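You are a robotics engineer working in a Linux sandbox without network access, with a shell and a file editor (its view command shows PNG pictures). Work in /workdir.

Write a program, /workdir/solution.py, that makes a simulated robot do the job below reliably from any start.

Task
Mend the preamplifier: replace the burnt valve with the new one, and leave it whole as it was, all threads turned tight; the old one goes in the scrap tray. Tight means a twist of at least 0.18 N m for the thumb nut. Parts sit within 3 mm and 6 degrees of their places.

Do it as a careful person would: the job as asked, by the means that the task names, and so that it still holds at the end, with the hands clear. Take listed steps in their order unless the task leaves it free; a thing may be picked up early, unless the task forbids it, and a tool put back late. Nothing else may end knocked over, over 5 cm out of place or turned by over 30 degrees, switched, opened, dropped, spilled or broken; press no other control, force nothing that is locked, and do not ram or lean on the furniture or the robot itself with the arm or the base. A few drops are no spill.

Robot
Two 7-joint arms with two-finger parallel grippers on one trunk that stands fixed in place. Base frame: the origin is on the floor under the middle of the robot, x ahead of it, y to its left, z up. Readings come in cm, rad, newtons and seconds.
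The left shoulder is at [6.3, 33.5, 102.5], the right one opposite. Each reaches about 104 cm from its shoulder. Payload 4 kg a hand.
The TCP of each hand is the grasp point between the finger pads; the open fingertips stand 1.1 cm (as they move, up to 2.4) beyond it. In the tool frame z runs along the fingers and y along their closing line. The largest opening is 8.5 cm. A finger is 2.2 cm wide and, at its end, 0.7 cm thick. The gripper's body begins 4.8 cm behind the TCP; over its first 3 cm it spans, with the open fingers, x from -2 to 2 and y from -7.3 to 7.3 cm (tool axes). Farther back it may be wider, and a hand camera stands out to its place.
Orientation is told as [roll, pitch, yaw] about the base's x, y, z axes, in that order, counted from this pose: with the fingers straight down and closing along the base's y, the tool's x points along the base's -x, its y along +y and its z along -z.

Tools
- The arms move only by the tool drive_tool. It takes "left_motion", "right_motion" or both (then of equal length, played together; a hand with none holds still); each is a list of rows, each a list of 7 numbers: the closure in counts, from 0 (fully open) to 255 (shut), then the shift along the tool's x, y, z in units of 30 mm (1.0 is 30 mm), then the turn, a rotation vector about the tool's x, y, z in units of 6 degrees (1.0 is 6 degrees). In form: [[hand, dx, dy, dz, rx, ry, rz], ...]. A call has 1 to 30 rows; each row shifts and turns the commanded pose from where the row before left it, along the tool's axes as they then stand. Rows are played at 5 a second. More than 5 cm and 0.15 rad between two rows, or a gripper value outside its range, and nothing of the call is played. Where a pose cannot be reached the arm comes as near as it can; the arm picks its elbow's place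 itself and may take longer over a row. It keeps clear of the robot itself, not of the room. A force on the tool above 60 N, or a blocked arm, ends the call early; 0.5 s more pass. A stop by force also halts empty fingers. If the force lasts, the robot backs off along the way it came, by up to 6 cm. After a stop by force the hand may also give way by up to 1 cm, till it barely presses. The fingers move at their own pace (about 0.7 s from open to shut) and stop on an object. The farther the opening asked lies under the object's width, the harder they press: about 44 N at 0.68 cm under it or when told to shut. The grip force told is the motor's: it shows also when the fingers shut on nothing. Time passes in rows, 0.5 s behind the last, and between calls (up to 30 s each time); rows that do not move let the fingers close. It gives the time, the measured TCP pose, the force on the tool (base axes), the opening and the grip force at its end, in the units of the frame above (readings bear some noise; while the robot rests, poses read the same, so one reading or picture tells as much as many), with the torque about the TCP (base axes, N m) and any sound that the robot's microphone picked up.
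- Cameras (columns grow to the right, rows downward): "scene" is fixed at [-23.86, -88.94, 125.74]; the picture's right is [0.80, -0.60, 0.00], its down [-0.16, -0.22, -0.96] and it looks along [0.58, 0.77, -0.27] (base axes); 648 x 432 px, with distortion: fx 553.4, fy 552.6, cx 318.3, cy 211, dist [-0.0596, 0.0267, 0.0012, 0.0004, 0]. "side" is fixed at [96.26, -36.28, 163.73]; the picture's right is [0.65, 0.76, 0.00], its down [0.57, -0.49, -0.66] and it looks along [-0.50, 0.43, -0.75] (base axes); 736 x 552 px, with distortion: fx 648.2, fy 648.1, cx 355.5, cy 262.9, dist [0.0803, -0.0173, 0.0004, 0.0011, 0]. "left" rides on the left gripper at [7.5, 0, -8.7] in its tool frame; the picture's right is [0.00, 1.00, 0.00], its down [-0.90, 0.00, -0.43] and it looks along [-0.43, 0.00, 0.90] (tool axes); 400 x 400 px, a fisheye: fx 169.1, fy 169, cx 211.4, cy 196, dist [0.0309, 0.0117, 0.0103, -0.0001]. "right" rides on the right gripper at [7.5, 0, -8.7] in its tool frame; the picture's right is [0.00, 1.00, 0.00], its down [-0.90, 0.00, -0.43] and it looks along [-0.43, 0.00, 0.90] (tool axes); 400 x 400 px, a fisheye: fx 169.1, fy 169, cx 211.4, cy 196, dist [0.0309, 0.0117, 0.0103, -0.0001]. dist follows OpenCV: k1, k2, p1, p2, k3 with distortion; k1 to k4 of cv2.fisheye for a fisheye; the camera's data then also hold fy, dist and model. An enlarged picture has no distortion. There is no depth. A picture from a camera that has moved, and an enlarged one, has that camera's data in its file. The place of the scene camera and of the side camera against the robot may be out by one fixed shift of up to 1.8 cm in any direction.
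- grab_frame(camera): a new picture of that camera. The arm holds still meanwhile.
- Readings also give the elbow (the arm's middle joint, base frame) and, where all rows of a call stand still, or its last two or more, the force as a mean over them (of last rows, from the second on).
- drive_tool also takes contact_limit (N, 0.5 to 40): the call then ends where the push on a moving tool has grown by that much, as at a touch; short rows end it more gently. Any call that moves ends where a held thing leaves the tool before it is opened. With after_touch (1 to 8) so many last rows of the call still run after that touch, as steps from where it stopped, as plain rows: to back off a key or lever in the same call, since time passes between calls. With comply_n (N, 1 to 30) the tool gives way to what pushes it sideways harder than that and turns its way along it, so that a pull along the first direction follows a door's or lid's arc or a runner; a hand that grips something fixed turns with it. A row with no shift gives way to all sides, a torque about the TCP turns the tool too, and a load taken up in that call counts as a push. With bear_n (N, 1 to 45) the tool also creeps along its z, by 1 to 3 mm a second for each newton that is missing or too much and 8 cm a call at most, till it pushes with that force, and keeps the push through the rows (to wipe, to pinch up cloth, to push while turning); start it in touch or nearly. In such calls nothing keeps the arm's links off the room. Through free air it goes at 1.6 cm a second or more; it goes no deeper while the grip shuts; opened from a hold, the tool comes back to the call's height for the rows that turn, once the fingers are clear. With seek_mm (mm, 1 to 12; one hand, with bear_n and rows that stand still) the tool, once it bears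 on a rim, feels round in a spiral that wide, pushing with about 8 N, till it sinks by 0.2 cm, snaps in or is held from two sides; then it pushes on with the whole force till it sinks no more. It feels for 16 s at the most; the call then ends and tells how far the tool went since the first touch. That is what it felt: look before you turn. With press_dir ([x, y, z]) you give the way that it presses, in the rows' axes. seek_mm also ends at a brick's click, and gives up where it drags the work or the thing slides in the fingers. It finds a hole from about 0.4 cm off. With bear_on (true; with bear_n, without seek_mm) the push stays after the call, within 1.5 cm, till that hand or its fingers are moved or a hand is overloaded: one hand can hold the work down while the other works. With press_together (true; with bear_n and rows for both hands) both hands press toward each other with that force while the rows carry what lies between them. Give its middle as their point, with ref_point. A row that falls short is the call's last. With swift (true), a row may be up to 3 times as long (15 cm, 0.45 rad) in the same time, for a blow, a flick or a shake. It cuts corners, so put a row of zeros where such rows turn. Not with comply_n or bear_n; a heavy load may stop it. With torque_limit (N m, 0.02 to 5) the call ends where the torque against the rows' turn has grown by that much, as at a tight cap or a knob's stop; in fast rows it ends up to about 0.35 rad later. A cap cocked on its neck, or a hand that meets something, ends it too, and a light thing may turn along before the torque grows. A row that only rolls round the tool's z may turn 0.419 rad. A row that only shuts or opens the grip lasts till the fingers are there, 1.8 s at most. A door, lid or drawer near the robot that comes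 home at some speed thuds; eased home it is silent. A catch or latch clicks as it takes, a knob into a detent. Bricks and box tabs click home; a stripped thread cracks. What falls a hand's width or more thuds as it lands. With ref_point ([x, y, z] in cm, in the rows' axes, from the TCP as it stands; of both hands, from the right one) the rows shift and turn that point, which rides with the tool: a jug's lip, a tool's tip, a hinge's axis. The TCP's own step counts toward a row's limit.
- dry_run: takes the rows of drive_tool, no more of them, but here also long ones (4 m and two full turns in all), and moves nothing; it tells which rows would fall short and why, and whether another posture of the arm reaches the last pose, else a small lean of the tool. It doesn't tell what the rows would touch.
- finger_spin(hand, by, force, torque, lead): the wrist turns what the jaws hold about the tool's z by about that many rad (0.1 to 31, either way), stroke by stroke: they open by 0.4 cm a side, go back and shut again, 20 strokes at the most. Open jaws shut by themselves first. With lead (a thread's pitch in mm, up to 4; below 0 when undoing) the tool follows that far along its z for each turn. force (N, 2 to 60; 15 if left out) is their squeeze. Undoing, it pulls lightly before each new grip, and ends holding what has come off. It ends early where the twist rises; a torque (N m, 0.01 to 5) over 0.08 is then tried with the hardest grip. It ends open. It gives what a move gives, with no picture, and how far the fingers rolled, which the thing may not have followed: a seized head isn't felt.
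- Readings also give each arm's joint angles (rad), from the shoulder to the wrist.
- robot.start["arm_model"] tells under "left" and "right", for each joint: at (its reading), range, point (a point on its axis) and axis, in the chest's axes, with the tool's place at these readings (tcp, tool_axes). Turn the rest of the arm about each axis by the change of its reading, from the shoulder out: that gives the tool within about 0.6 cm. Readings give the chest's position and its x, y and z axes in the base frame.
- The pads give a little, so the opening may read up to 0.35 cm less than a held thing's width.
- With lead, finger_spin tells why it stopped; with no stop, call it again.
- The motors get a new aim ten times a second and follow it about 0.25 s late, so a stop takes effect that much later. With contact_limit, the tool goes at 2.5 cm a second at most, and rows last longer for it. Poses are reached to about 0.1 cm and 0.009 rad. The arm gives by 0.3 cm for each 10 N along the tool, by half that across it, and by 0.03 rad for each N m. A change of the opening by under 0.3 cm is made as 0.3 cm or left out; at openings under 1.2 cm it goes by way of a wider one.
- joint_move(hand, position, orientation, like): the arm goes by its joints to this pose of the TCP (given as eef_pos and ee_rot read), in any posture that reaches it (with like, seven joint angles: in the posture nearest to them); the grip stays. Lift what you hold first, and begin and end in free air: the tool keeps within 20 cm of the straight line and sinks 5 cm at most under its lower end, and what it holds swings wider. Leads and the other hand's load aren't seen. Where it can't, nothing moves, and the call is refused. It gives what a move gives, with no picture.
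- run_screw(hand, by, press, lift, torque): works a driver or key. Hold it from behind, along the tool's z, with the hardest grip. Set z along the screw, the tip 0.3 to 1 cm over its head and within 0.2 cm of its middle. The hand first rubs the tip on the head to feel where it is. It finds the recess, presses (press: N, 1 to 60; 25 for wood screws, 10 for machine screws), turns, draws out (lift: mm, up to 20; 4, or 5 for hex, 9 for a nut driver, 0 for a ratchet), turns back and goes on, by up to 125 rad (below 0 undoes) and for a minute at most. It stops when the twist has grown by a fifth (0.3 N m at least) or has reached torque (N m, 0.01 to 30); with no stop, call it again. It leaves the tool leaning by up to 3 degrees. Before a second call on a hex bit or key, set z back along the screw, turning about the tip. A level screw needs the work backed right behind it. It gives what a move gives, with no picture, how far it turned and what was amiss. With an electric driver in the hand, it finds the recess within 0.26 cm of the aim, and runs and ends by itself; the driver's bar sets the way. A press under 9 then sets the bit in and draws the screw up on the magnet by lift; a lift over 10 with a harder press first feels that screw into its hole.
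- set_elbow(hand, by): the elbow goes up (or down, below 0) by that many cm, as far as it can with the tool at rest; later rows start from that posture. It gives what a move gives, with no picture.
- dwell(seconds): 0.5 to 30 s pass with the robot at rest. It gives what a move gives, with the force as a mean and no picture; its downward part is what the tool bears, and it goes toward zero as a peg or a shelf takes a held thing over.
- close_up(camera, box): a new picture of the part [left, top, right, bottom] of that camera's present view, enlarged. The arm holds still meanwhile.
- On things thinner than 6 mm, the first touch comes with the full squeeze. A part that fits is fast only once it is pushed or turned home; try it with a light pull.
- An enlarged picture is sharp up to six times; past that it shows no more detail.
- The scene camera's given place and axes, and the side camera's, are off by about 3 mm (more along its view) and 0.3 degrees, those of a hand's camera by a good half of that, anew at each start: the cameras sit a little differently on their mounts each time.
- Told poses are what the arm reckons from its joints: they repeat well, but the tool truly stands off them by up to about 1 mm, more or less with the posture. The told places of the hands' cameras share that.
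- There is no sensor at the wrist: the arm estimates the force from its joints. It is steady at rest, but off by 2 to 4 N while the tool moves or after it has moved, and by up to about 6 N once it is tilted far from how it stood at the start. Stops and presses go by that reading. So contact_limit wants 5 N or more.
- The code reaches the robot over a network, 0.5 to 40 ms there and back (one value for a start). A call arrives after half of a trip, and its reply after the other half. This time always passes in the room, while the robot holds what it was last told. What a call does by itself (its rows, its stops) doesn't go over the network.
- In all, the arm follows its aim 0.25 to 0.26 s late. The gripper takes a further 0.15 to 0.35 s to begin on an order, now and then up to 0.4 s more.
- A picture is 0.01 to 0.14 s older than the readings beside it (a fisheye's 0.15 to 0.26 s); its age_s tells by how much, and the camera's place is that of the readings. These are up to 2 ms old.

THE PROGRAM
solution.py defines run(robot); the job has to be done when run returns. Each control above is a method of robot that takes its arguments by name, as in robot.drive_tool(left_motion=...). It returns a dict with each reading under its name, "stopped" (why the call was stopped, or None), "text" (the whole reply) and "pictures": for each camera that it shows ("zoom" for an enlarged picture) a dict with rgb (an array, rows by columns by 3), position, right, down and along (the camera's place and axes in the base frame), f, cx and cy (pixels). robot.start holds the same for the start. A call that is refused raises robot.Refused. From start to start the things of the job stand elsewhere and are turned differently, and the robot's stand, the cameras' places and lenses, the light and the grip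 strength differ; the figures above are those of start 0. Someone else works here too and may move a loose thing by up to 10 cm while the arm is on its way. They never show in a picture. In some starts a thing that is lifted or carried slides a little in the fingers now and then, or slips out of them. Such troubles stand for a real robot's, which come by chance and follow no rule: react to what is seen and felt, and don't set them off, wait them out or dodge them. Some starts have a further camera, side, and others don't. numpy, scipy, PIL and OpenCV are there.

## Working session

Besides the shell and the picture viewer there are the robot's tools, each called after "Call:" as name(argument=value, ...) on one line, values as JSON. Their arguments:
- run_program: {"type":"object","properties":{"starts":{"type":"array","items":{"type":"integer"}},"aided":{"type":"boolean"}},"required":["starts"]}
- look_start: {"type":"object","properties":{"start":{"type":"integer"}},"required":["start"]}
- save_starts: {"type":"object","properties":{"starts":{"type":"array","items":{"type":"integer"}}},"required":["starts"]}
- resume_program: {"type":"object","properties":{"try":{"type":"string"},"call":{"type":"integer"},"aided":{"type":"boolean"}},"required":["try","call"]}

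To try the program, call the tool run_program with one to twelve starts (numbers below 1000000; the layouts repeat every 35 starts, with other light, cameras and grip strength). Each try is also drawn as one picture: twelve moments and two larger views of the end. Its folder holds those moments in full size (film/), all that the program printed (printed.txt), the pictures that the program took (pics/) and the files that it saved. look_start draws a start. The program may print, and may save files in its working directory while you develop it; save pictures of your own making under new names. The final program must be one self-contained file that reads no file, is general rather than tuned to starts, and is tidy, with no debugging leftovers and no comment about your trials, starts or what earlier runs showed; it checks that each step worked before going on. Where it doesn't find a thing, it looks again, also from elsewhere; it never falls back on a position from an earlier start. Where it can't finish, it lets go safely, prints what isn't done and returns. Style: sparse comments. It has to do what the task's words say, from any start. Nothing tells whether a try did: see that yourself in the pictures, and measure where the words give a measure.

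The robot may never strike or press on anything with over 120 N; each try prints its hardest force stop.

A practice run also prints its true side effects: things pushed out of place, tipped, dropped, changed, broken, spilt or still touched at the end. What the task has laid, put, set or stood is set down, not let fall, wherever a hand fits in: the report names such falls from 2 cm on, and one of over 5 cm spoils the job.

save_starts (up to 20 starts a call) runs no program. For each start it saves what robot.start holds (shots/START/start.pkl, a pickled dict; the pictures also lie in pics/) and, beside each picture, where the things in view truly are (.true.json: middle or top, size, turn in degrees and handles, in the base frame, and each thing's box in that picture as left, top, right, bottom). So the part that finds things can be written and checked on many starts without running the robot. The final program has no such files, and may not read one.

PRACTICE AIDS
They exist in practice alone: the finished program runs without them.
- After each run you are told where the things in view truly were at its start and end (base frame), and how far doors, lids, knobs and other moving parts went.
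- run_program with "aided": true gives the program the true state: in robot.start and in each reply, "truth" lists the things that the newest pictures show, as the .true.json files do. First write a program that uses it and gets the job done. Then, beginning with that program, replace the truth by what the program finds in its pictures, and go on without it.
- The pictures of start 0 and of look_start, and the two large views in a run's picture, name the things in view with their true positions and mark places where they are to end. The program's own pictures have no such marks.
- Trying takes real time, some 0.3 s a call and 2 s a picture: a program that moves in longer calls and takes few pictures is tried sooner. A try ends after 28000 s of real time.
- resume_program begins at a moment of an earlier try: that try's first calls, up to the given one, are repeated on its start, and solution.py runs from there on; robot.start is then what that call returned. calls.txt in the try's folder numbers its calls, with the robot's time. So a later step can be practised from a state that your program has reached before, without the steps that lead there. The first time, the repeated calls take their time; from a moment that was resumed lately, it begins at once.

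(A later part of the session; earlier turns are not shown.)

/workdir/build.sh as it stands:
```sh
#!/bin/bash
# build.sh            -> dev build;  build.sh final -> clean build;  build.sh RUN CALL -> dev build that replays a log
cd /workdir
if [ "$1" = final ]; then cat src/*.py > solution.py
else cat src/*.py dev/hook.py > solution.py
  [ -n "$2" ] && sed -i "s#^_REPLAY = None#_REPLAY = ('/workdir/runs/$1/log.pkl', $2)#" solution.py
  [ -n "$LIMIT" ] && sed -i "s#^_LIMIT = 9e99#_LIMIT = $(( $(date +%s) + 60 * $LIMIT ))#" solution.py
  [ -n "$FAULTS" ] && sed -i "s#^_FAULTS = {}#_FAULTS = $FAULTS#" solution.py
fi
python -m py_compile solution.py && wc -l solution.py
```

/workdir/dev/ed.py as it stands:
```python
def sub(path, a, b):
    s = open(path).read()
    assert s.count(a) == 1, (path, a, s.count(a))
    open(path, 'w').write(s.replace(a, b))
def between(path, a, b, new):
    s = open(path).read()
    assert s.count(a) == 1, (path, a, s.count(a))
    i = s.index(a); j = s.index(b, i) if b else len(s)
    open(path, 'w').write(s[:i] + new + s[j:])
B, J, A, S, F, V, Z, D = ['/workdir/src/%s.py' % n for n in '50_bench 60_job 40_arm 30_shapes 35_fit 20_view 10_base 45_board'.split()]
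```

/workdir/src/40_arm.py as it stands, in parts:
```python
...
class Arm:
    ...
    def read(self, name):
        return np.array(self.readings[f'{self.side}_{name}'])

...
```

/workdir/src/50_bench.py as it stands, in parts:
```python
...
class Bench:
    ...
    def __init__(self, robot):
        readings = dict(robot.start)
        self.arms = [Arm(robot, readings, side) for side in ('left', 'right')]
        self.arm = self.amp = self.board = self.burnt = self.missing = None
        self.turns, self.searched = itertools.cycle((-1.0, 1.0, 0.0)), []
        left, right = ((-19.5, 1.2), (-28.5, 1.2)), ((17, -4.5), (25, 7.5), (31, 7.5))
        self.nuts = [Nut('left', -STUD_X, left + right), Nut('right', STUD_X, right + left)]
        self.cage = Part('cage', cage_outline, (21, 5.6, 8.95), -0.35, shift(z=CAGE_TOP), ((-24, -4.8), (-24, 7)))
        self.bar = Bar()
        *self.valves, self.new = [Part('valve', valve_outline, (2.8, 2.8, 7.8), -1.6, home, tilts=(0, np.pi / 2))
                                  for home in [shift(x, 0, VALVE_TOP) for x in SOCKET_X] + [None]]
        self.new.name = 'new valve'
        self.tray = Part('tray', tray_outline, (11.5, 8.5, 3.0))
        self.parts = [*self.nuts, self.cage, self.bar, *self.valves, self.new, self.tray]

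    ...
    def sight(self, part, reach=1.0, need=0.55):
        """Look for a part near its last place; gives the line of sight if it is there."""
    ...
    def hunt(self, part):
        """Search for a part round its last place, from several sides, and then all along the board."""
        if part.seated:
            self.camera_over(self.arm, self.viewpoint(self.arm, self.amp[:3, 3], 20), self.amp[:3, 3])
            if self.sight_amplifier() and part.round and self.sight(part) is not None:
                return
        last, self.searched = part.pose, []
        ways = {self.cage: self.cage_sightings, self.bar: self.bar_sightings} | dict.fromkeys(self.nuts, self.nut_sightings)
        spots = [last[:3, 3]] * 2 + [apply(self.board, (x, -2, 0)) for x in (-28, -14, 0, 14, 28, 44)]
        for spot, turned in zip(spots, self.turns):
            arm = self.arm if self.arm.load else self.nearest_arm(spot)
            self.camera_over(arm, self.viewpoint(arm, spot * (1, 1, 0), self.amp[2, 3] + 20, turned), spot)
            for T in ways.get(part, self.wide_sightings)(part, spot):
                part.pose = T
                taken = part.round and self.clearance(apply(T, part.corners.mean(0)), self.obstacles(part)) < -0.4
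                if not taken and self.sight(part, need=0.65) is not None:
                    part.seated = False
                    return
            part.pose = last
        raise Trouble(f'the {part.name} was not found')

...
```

```bash
cd /workdir && ls runs/040_start730 | head; grep -n -B12 -A3 "cage left" runs/040_start730/log.txt 2>/dev/null | cut -c1-220 | head -40
```

```text
calls.txt
film
film.png
pics
printed.txt
solution.py
```

```bash
cd /workdir && grep -n "sight_load\|fit_amplifier\|sight_target" runs/041_start703/log.txt | cut -c1-200 | sed -n 1,60p; cat dev/sheet.py
```

```text
5:  fit #9 fit_amplifier [55.88, -45.28, 76.77] y-134.72 t-0.0,-0.0 share [0.86, 0.86, 0.42] moved [0.28, 0.11, -0.23] y1.28 t0.0,0.0 | inA [-0.07, 0.24, -0.13] y0.28 t0.0,0.0
86:  fit #97 sight_load [70.54, -32.27, 94.45] y14.95 t-0.2,-2.1 share [0.75, 0.75, 0.75] moved [0.05, -0.12, 0.27] y0.00 t-2.0,-0.0 | thumb nut err[0.14, 0.23, -0.25] tilt0
89:  fit #101 sight_load [70.36, -32.21, 79.98] y14.94 t0.1,-0.1 share [0.8, 0.8, 0.77] moved [0.02, 0.0, -0.03] y0.00 t-0.1,0.0 | thumb nut err[0.16, 0.29, -0.32] tilt2
151:  fit #167 sight_load [40.72, -54.04, 94.42] y-44.93 t-0.9,-1.8 share [0.83, 0.82, 0.81] moved [0.05, -0.13, 0.25] y0.00 t-2.0,-0.0 | thumb nut err[0.22, 0.16, -0.28] tilt0
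154:  fit #171 sight_load [40.56, -54.05, 80.07] y-44.98 t-0.2,0.0 share [0.8, 0.8, 0.41] moved [0.03, 0.04, -0.03] y0.00 t-0.1,0.0 | thumb nut err[0.16, 0.15, -0.33] tilt2
183:  fit #202 sight_load [69.35, -24.93, 101.84] y-134.99 t0.8,0.8 share [0.72, 0.72, 0.49] moved [-0.15, 0.1, 0.17] y-0.00 t-1.3,0.0 | valve cage err[0.15, 0.17, -0.16] tilt0
186:  fit #206 sight_load [69.32, -24.8, 87.48] y-135.08 t-1.1,-0.9 share [0.81, 0.81, 0.81] moved [-0.07, 0.03, -0.04] y-0.02 t1.5,0.0 | valve cage err[0.02, -0.0, -0.32] tilt1
214:  fit #236 sight_load [76.79, -32.32, 94.11] y-134.80 t0.4,0.1 share [0.94, 0.94, 0.94] moved [-0.05, 0.11, -0.08] y0.03 t-0.6,0.0 | clamp bar err[0.19, 0.08, 0.01] tilt0
217:  fit #240 sight_load [76.78, -32.25, 79.15] y-134.89 t-0.2,-0.2 share [0.93, 0.93, 0.93] moved [-0.03, 0.01, -0.01] y0.04 t0.2,0.0 | clamp bar err[0.08, 0.05, -0.05] tilt1
229:  fit #253 fit_amplifier [55.73, -45.09, 76.9] y-134.81 t0.0,-0.0 share [0.86, 0.86] moved [-0.0, -0.06, 0.0] y0.10 t0.0,0.0 | inA [-0.1, 0.0, 0.0] y0.19 t0.0,0.0
254:  fit #281 sight_load [33.9, -65.33, 99.03] y45.12 t-31.0,-31.0 share [0.87, 0.87, 0.84] moved [-0.04, 0.15, 0.14] y-0.00 t-0.3,-0.0 | burnt valve err[-1.9, -2.13, -1.17] tilt50
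257:  fit #285 sight_load [33.78, -65.24, 86.44] y45.06 t-31.2,-31.2 share [0.93, 0.93, 0.93] moved [-0.03, -0.0, 0.02] y0.00 t0.5,-0.0 | burnt valve err[-1.92, -2.14, -1.16] tilt50
291:  fit #323 sight_load [52.64, -48.37, 100.7] y45.18 t0.9,0.9 share [0.87, 0.87, 0.86] moved [-0.03, 0.1, 0.17] y0.00 t-1.3,0.0 | valve err[0.14, 0.03, -0.2] tilt0
295:  fit #328 fit_amplifier [55.81, -45.04, 76.9] y-134.78 t0.0,-0.0 share [0.82, 0.82] moved [-0.09, 0.02, 0.0] y0.03 t0.0,0.0 | inA [-0.19, 0.02, 0.0] y0.22 t0.0,0.0
296:  fit #329 sight_target [52.63, -48.32, 82.2] y-134.78 t0.0,-0.0 share [0.97, 0.97] moved [0.07, 0.06, 0.0] y-0.00 t-0.0,-0.0 | inA [4.38, 0.1, 5.3] y0.22 t0.0,0.0
300:  fit #334 sight_load [52.64, -48.44, 90.91] y45.53 t-0.4,-0.3 share [0.91, 0.89, 0.89] moved [-0.02, 0.03, -0.04] y-0.00 t0.5,0.0 | valve err[0.04, -0.04, -0.19] tilt1
306:  fit #341 sight_load [52.58, -48.31, 89.78] y45.53 t0.1,0.4 share [0.83, 0.83, 0.83] moved [-0.01, -0.03, 0.0] y0.00 t-0.2,-0.0 | valve err[0.08, -0.01, -0.22] tilt1
345:  fit #382 fit_amplifier [55.89, -45.12, 76.9] y-134.57 t0.0,-0.0 share [0.86, 0.86] moved [0.0, 0.12, -0.0] y0.22 t0.0,0.0 | inA [-0.19, 0.14, 0.0] y0.43 t0.0,0.0
346:  fit #383 sight_target [61.65, -39.29, 91.3] y-134.57 t0.0,-0.0 share [0.89, 0.89] moved [0.0, 0.01, 0.0] y-0.00 t-0.0,-0.0 | inA [-8.39, 0.09, 14.4] y0.43 t0.0,0.0
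347:  fit #384 sight_target [50.1, -50.8, 91.3] y-134.57 t0.0,-0.0 share [0.17, 0.0, 0.0] moved [-0.1, -0.14, 0.0] y-0.00 t0.0,0.0 | inA [7.91, 0.06, 14.4] y0.43 t0.0,0.0
351:  fit #389 sight_load [55.99, -45.22, 93.91] y-134.60 t-0.2,-0.1 share [0.91, 0.91, 0.9] moved [-0.02, 0.1, -0.1] y0.10 t0.2,0.0 | clamp bar err[0.09, 0.08, 0.01] tilt0
354:  fit #393 sight_load [55.98, -45.12, 92.73] y-134.74 t0.0,0.5 share [0.91, 0.91, 0.92] moved [0.02, 0.02, 0.02] y0.04 t-0.2,0.0 | clamp bar err[0.18, 0.08, -0.07] tilt0
360:  fit #400 sight_load [55.91, -45.23, 91.27] y-134.33 t1.7,1.6 share [0.93, 0.92, 0.92] moved [-0.0, 0.02, 0.17] y0.02 t-2.4,0.0 | clamp bar err[0.11, 0.07, -1.03] tilt5
362:  fit #403 sight_load [55.92, -45.25, 90.94] y-134.23 t2.6,2.5 share [0.92, 0.92, 0.92] moved [0.02, -0.0, 0.01] y0.03 t-1.2,0.0 | clamp bar err[0.12, 0.05, -1.36] tilt7
399:  fit #442 fit_amplifier [55.87, -45.1, 76.9] y-135.24 t-0.0,0.0 share [0.85, 0.85] moved [0.0, -0.04, -0.0] y-0.66 t0.0,-0.0 | inA [-0.19, 0.11, 0.0] y-0.24 t0.0,-0.0
400:  fit #443 sight_target [61.62, -39.36, 91.3] y-135.24 t-0.0,0.0 share [0.94, 0.94] moved [0.07, -0.03, -0.0] y0.00 t-0.0,-0.0 | inA [-8.32, 0.12, 14.4] y-0.24 t0.0,-0.0
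401:  fit #444 sight_target [49.99, -50.97, 91.3] y-135.24 t0.0,0.0 share [0.97, 0.97, 0.87] moved [0.1, 0.03, 0.0] y0.00 t-0.0,0.0 | inA [8.11, 0.1, 14.4] y-0.24 t-0.0,0.0
405:  fit #449 sight_load [55.8, -45.31, 101.71] y-135.03 t-0.3,-0.5 share [0.74, 0.74, 0.39] moved [-0.1, 0.08, 0.29] y0.04 t0.3,0.0 | valve cage err[0.1, 0.09, -0.29] tilt0
408:  fit #453 sight_load [55.82, -45.16, 92.64] y-135.00 t-0.7,-0.3 share [0.84, 0.83, 0.82] moved [-0.04, 0.02, 0.07] y-0.03 t1.2,0.0 | valve cage err[0.12, 0.14, -0.56] tilt1
449:  fit #496 sight_load [61.73, -39.32, 94.57] y-75.05 t0.3,-0.9 share [0.77, 0.6, 0.59] moved [-0.01, -0.11, 0.02] y-0.00 t-1.0,-0.0 | thumb nut err[0.13, 0.08, -0.03] tilt0
453:  fit #501 fit_amplifier [55.67, -45.12, 76.9] y-134.59 t0.0,0.0 share [0.84, 0.84] moved [0.07, -0.13, 0.0] y0.45 t-0.0,0.0 | inA [-0.04, -0.02, 0.0] y0.41 t-0.0,0.0
454:  fit #502 sight_target [61.48, -39.3, 91.3] y-134.59 t0.0,0.0 share [0.92, 0.92, 0.5] moved [-0.02, 0.05, 0.0] y0.00 t-0.0,0.0 | inA [-8.26, -0.02, 14.4] y0.41 t-0.0,0.0
458:  fit #507 sight_load [61.51, -39.25, 93.77] y-75.28 t0.0,-0.5 share [0.72, 0.71, 0.71] moved [-0.01, -0.0, -0.01] y-0.00 t-0.3,0.0 | thumb nut err[0.11, 0.05, -0.03] tilt1
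464:  fit #514 sight_load [61.41, -39.34, 92.82] y-74.76 t0.1,-0.8 share [0.77, 0.76, 0.76] moved [-0.01, -0.0, 0.06] y-0.00 t-0.4,0.0 | thumb nut err[0.11, 0.06, -0.08] tilt1
466:  fit #517 sight_load [61.41, -39.34, 92.81] y-74.76 t0.2,-1.1 share [0.76, 0.76, 0.76] moved [-0.01, -0.0, 0.01] y-0.00 t-0.2,0.0 | thumb nut err[0.11, 0.06, -0.09] tilt1
566:  fit #623 sight_load [49.99, -51.08, 94.57] y45.53 t1.4,1.1 share [0.76, 0.75, 0.73] moved [-0.0, 0.14, 0.08] y0.00 t-1.8,0.0 | thumb nut err[0.09, -0.08, -0.13] tilt0
570:  fit #628 fit_amplifier [55.89, -45.23, 76.9] y-135.04 t0.0,0.0 share [0.94, 0.94, 0.38] moved [-0.08, 0.23, -0.0] y-0.45 t0.0,0.0 | inA [-0.12, 0.22, 0.0] y-0.04 t-0.0,0.0
571:  fit #629 sight_target [50.09, -51.02, 91.3] y-135.04 t0.0,0.0 share [0.97, 0.97] moved [0.0, -0.0, 0.0] y-0.00 t0.0,0.0 | inA [8.08, 0.21, 14.4] y-0.04 t-0.0,0.0
575:  fit #634 sight_load [50.09, -50.94, 93.68] y45.47 t0.5,0.5 share [0.72, 0.72, 0.47] moved [0.0, -0.02, 0.03] y0.00 t-0.7,-0.0 | thumb nut err[0.09, -0.04, -0.12] tilt2
580:  fit #640 sight_load [50.08, -51.06, 92.78] y45.48 t0.2,0.1 share [0.78, 0.77, 0.77] moved [0.01, -0.01, 0.0] y0.00 t-0.2,-0.0 | thumb nut err[0.08, -0.06, -0.22] tilt2
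582:  fit #643 sight_load [50.07, -51.04, 92.79] y45.48 t0.4,0.3 share [0.78, 0.78, 0.75] moved [0.01, -0.01, -0.02] y-0.00 t-0.3,-0.0 | thumb nut err[0.07, -0.04, -0.21] tilt2
import sys
from PIL import Image, ImageDraw
run=sys.argv[1]; names=sys.argv[2:]
import glob
n=len(names); cols=min(4,n); S=400 if n>3 else 600
W=Image.new('RGB',(cols*S,((n+cols-1)//cols)*S))
for i,nm in enumerate(names):
    f=glob.glob('/workdir/runs/%s/pics/%s_*.png'%(run,nm))[0]
    im=Image.open(f).convert('RGB').resize((S,S)); ImageDraw.Draw(im).text((3,3),nm,fill=(255,255,0))
    W.paste(im,((i%cols)*S,(i//cols)*S))
W.save('/workdir/dev/v.png')
```

```bash
cd /workdir && python - <<'E'
from PIL import Image
fs=['runs/041_start703/fit_%04d.jpg'%n for n in (202,206,442,443,444,449,453,382)]
W=Image.new('RGB',(1600,800))
for i,f in enumerate(fs): W.paste(Image.open(f).resize((400,400)),((i%4)*400,(i//4)*400))
W.save('dev/v.png')
E
```

```text
(no output)
```

View /workdir/dev/v.png

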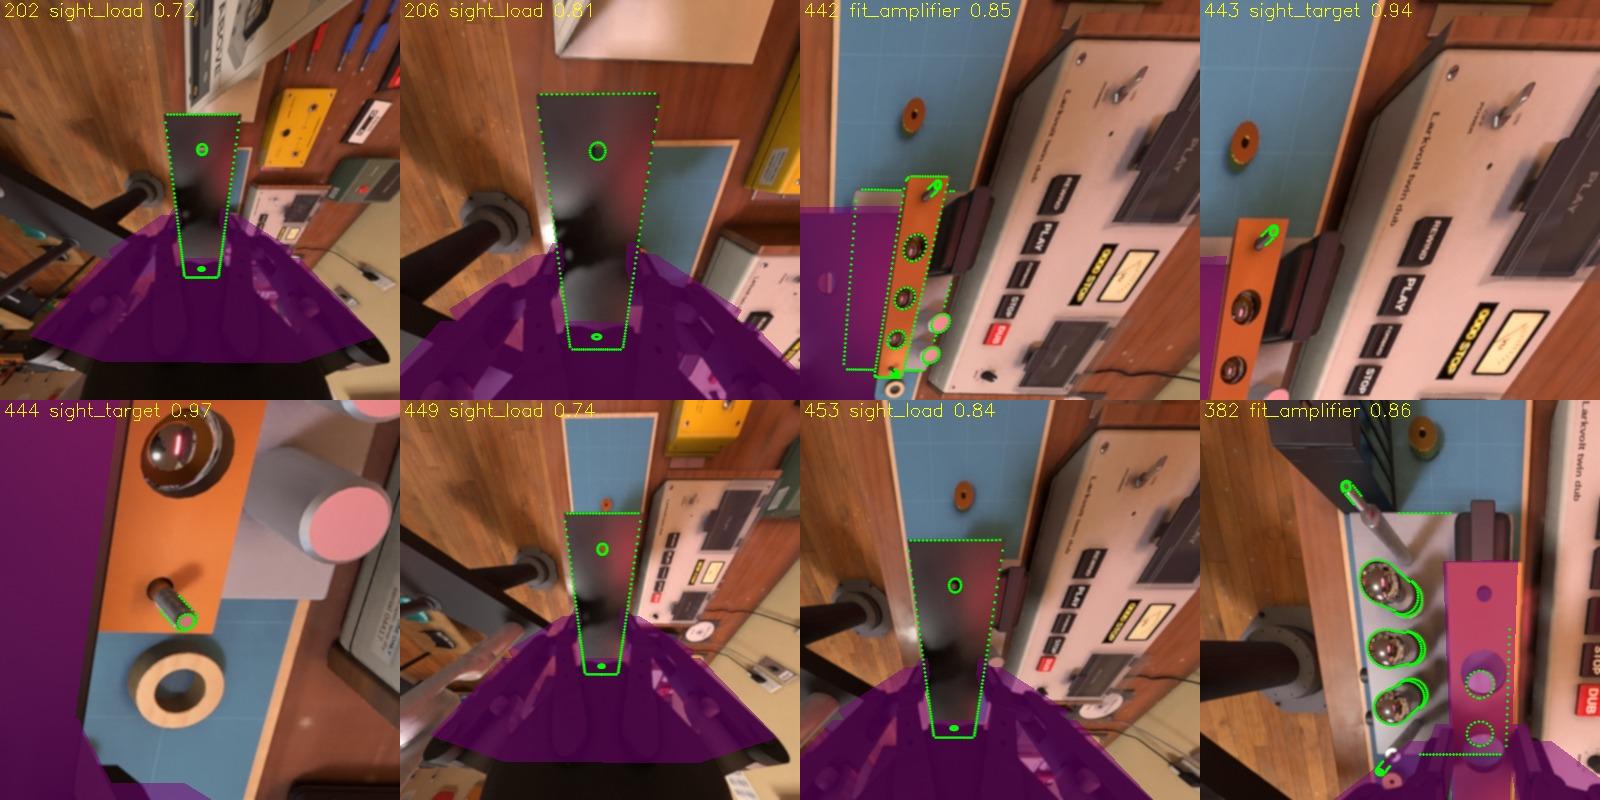

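```bash
cd /workdir && for d in runs/041_*; do grep -h -A1 "CAGE" $d/log.txt | grep -v "^--" | awk -v d=${d#runs/041_} '/CAGE/{c=$0; next} /sight:hunt/{ if (c !~ /\[\] /) {match($0,/share \[[0-9.]+/); print d, substr(c,14,110), substr($0,RSTART,RLENGTH)} }' ; done | cut -c1-200 | head -50; awk 'length>120' src/*.py
```

```text
start1 #244 ['[0.05, -0.2, 8.41] y0.20 t-0.2,-0.1'] ([0.1, -0.1, 8.5], 0) share [0.93
start1 #289 ['[-0.07, -0.21, 8.42] y0.55 t-0.5,0.2'] ([-0.1, -0.1, 8.5], 0) share [0.88
start1 #334 ['[0.05, -0.21, 8.4] y-0.63 t-0.3,0.2'] ([0.0, -0.1, 8.5], 0) share [0.9
start13 #336 ['[-24.16, -5.02, 4.3] y-0.12 t0.2,0.5'] ([-24.0, -5.0, 4.5], 0) share [0.99
start13 #592 ['[-0.27, 8.23, 3.54] y1.51 t5.5,-16.8'] ([-31.8, -54.5, -74.1], 90) share [0.49
start13 #693 ['[-4.66, 4.78, 10.88] y-0.01 t-0.7,0.8'] ([-31.8, -54.5, -74.1], 90) share [0.0
start13 #822 ['[1.95, 6.59, 14.34] y0.31 t2.4,0.0'] ([-31.8, -54.5, -74.1], 90) share [0.0
start17 #277 ['[-24.01, -4.74, 4.2] y-0.35 t-0.5,-0.3'] ([-24.0, -4.7, 4.5], 0) share [0.93
start17 #738 ['[3.59, -4.89, 17.23] y-0.52 t-28.2,-1.2'] ([-35.2, -29.6, -74.1], 90) share [0.73
start2 #324 ['[0.02, 0.04, 8.34] y-0.34 t-0.3,0.7'] ([0.0, -0.0, 8.5], 0) share [0.88
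start2 #523 ['[-5.05, 4.79, 11.08] y-1.18 t-7.1,2.5'] ([-15.5, -50.4, -72.4], 0) share [0.0
start2 #656 ['[0.73, 0.1, 7.4] y-0.28 t1.7,-12.1'] ([-15.5, -50.4, -72.4], 0) share [0.64
start22 #280 ['[-24.05, -4.69, 4.33] y-0.08 t-0.1,0.2'] ([-24.0, -4.9, 4.5], 0) share [0.97
start22 #358 ['[-0.1, -0.07, 9.81] y-0.38 t-0.9,2.2'] ([-19.1, -38.2, -72.4], 180) share [0.34
start22 #446 ['[18.08, 3.87, 13.43] y-11.99 t-22.8,33.2'] ([-19.1, -38.2, -72.4], 180) share [0.0
start22 #838 ['[-0.04, -2.75, 5.17] y-0.14 t0.2,-17.9'] ([-19.1, -38.2, -72.4], 180) share [0.63
start5 #414 ['[-7.79, 4.87, 10.67] y0.60 t10.1,-2.3'] ([-13.0, -0.5, 10.5], 74) share [0.62
start5 #457 ['[-4.81, 5.02, 11.08] y0.06 t1.2,-1.1'] ([-13.0, -0.5, 10.5], 74) share [0.68
start5 #655 ['[0.56, -0.58, 7.41] y-0.31 t2.3,-4.1'] ([-13.2, 0.1, 10.5], 73) share [0.61
start5 #755 ['[-14.95, -1.45, 9.31] y-62.99 t1.8,35.2'] ([-13.2, 0.1, 10.5], 73) share [0.52
start5 #885 ['[-13.13, -0.17, 11.07] y-55.17 t-22.0,20.9'] ([-13.2, 0.1, 10.5], 73) share [0.59
start5 #900 ['[-4.37, 5.87, 13.99] y0.74 t0.6,11.0'] ([-13.2, 0.1, 10.5], 73) share [0.0
start5 #916 ['[-0.83, -0.94, 7.66] y-0.91 t-1.7,1.6'] ([-13.2, 0.1, 10.5], 73) share [0.5
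start730 #301 ['[0.78, 0.24, 7.41] y-0.53 t1.6,-13.7'] ([-13.3, -43.2, -73.6], 97) share [0.53
start8 #247 ['[0.23, 0.2, 10.02] y-0.64 t0.0,-9.4'] ([0.1, 0.1, 10.1], 9) share [0.95
start8 #288 ['[-24.0, -4.66, 4.22] y-2.37 t-0.2,-0.3'] ([-24.0, -4.8, 4.4], 0) share [0.86
start8 #409 ['[-0.11, 0.29, 8.25] y0.39 t-0.5,-1.5'] ([-0.3, 0.1, 8.4], 0) share [0.84
start8 #693 ['[-5.87, 4.38, 8.04] y0.79 t4.2,3.3'] ([-38.5, -43.1, -74.2], 90) share [0.6
        ways = {self.cage: self.cage_sightings, self.bar: self.bar_sightings} | dict.fromkeys(self.nuts, self.nut_sightings)
```

```bash
cd /workdir && python - <<'E'
exec(open('dev/ed.py').read())
sub(B,"""        ways = {self.cage: self.cage_sightings, self.bar: self.bar_sightings} | dict.fromkeys(self.nuts, self.nut_sightings)
""","""        finders = {self.cage: self.cage_sightings, self.bar: self.bar_sightings}
        finder = self.nut_sightings if part in self.nuts else finders.get(part, self.wide_sightings)
""")
sub(B,"for T in ways.get(part, self.wide_sightings)(part, spot):","for T in finder(part, spot):")
sub(B,"self.sight(part, need=0.65) is not None","self.sight(part, need=0.78 if part is self.cage else 0.65) is not None")
sub(B,"(21, 5.6, 8.95), -0.35,","(21, 5.6, 8.95), -1.2,")
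E
./build.sh && awk 'length>120' src/*.py; timeout 560 python dev/t6.py 0 3 5 12 13 14 18 22 25 29 32 2>&1 | cut -c1-200
```

```text
1677 solution.py
0 lr |l 0>60 @-20 |l 0>30 @17 |l 0>0 |l 0>0 |l 0>17 L49 |r 180>180 |l 0>0 |l 0>0 |l 60>0 |l 30>0 6.8
3 r |r 60>60 @-20 |r 30>30 @17 |r 180>180 |r 180>180 L11 |r 180>180 L49 |r 180>180 |r 180>180 L11 |r 180>180 |r 60>60 |r 30>30 3.8
5 lr |l 0>60 @-20 |l 0>30 @17 |l 0>0 |l 0>0 |l 0>17 L49 |r 150>150 L11 |l 0>0 |l 0>0 |l 60>0 |l 30>0 4.6
12 lr |l 0>60 @-20 |r 30>30 @17 |l 0>0 L11 |l 0>0 L5 |r 180>180 L49 |r 180>180 |l 0>0 L5 |l 0>0 L11 |l 60>0 |r 30>30 5.1
13 l |l 0>60 @-20 |l 0>30 @17 |l 0>0 |l 0>0 |l 0>17 L49 |l 0>0 |l 0>0 |l 0>0 |l 60>0 |l 30>0 4.2
14 lr |l 0>60 @-19 |r 30>30 @17 |l 0>0 L17 |l 0>0 L11 |r 180>180 L49 |r 180>180 |l 0>0 L11 |l 0>0 L17 |l 60>0 |r 30>30 4.6
18 lr |l 0>60 @-20 |l 0>30 @17 c9 |l 0>0 |l 0>0 L-5 |l 0>17 L49 |l 60>0 L22 c8 |l 0>0 |l 0>0 |l 60>0 |l 30>0 c9 4.1
22 lr |l 0>60 @-20 |r 30>30 @17 |l 0>0 L17 |l 0>0 L11 |r 180>180 L49 |r 180>180 |l 0>0 L11 |l 0>0 L17 |l 60>0 |r 30>30 4.2
25 l |l 120>120 @-20 |l 0>30 @17 |l 180>180 |l 0>0 |l 0>17 L49 |l 0>0 |l 0>0 |l 180>180 |l 120>0 |l 30>0 4.4
29 lr |l 0>60 @-19 |r 30>30 @17 |l 0>0 L11 |l 0>0 L5 |r 180>180 L49 |r 180>180 |l 0>0 L5 |l 0>0 L11 |l 60>0 |r 30>30 4.9
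32 lr |l 0>60 @-20 |l 0>30 @17 |l 0>0 |l 0>0 c8 |l 0>17 L49 |l 0>0 |l 0>0 |l 0>0 |l 60>0 |l 30>0 6.8
```

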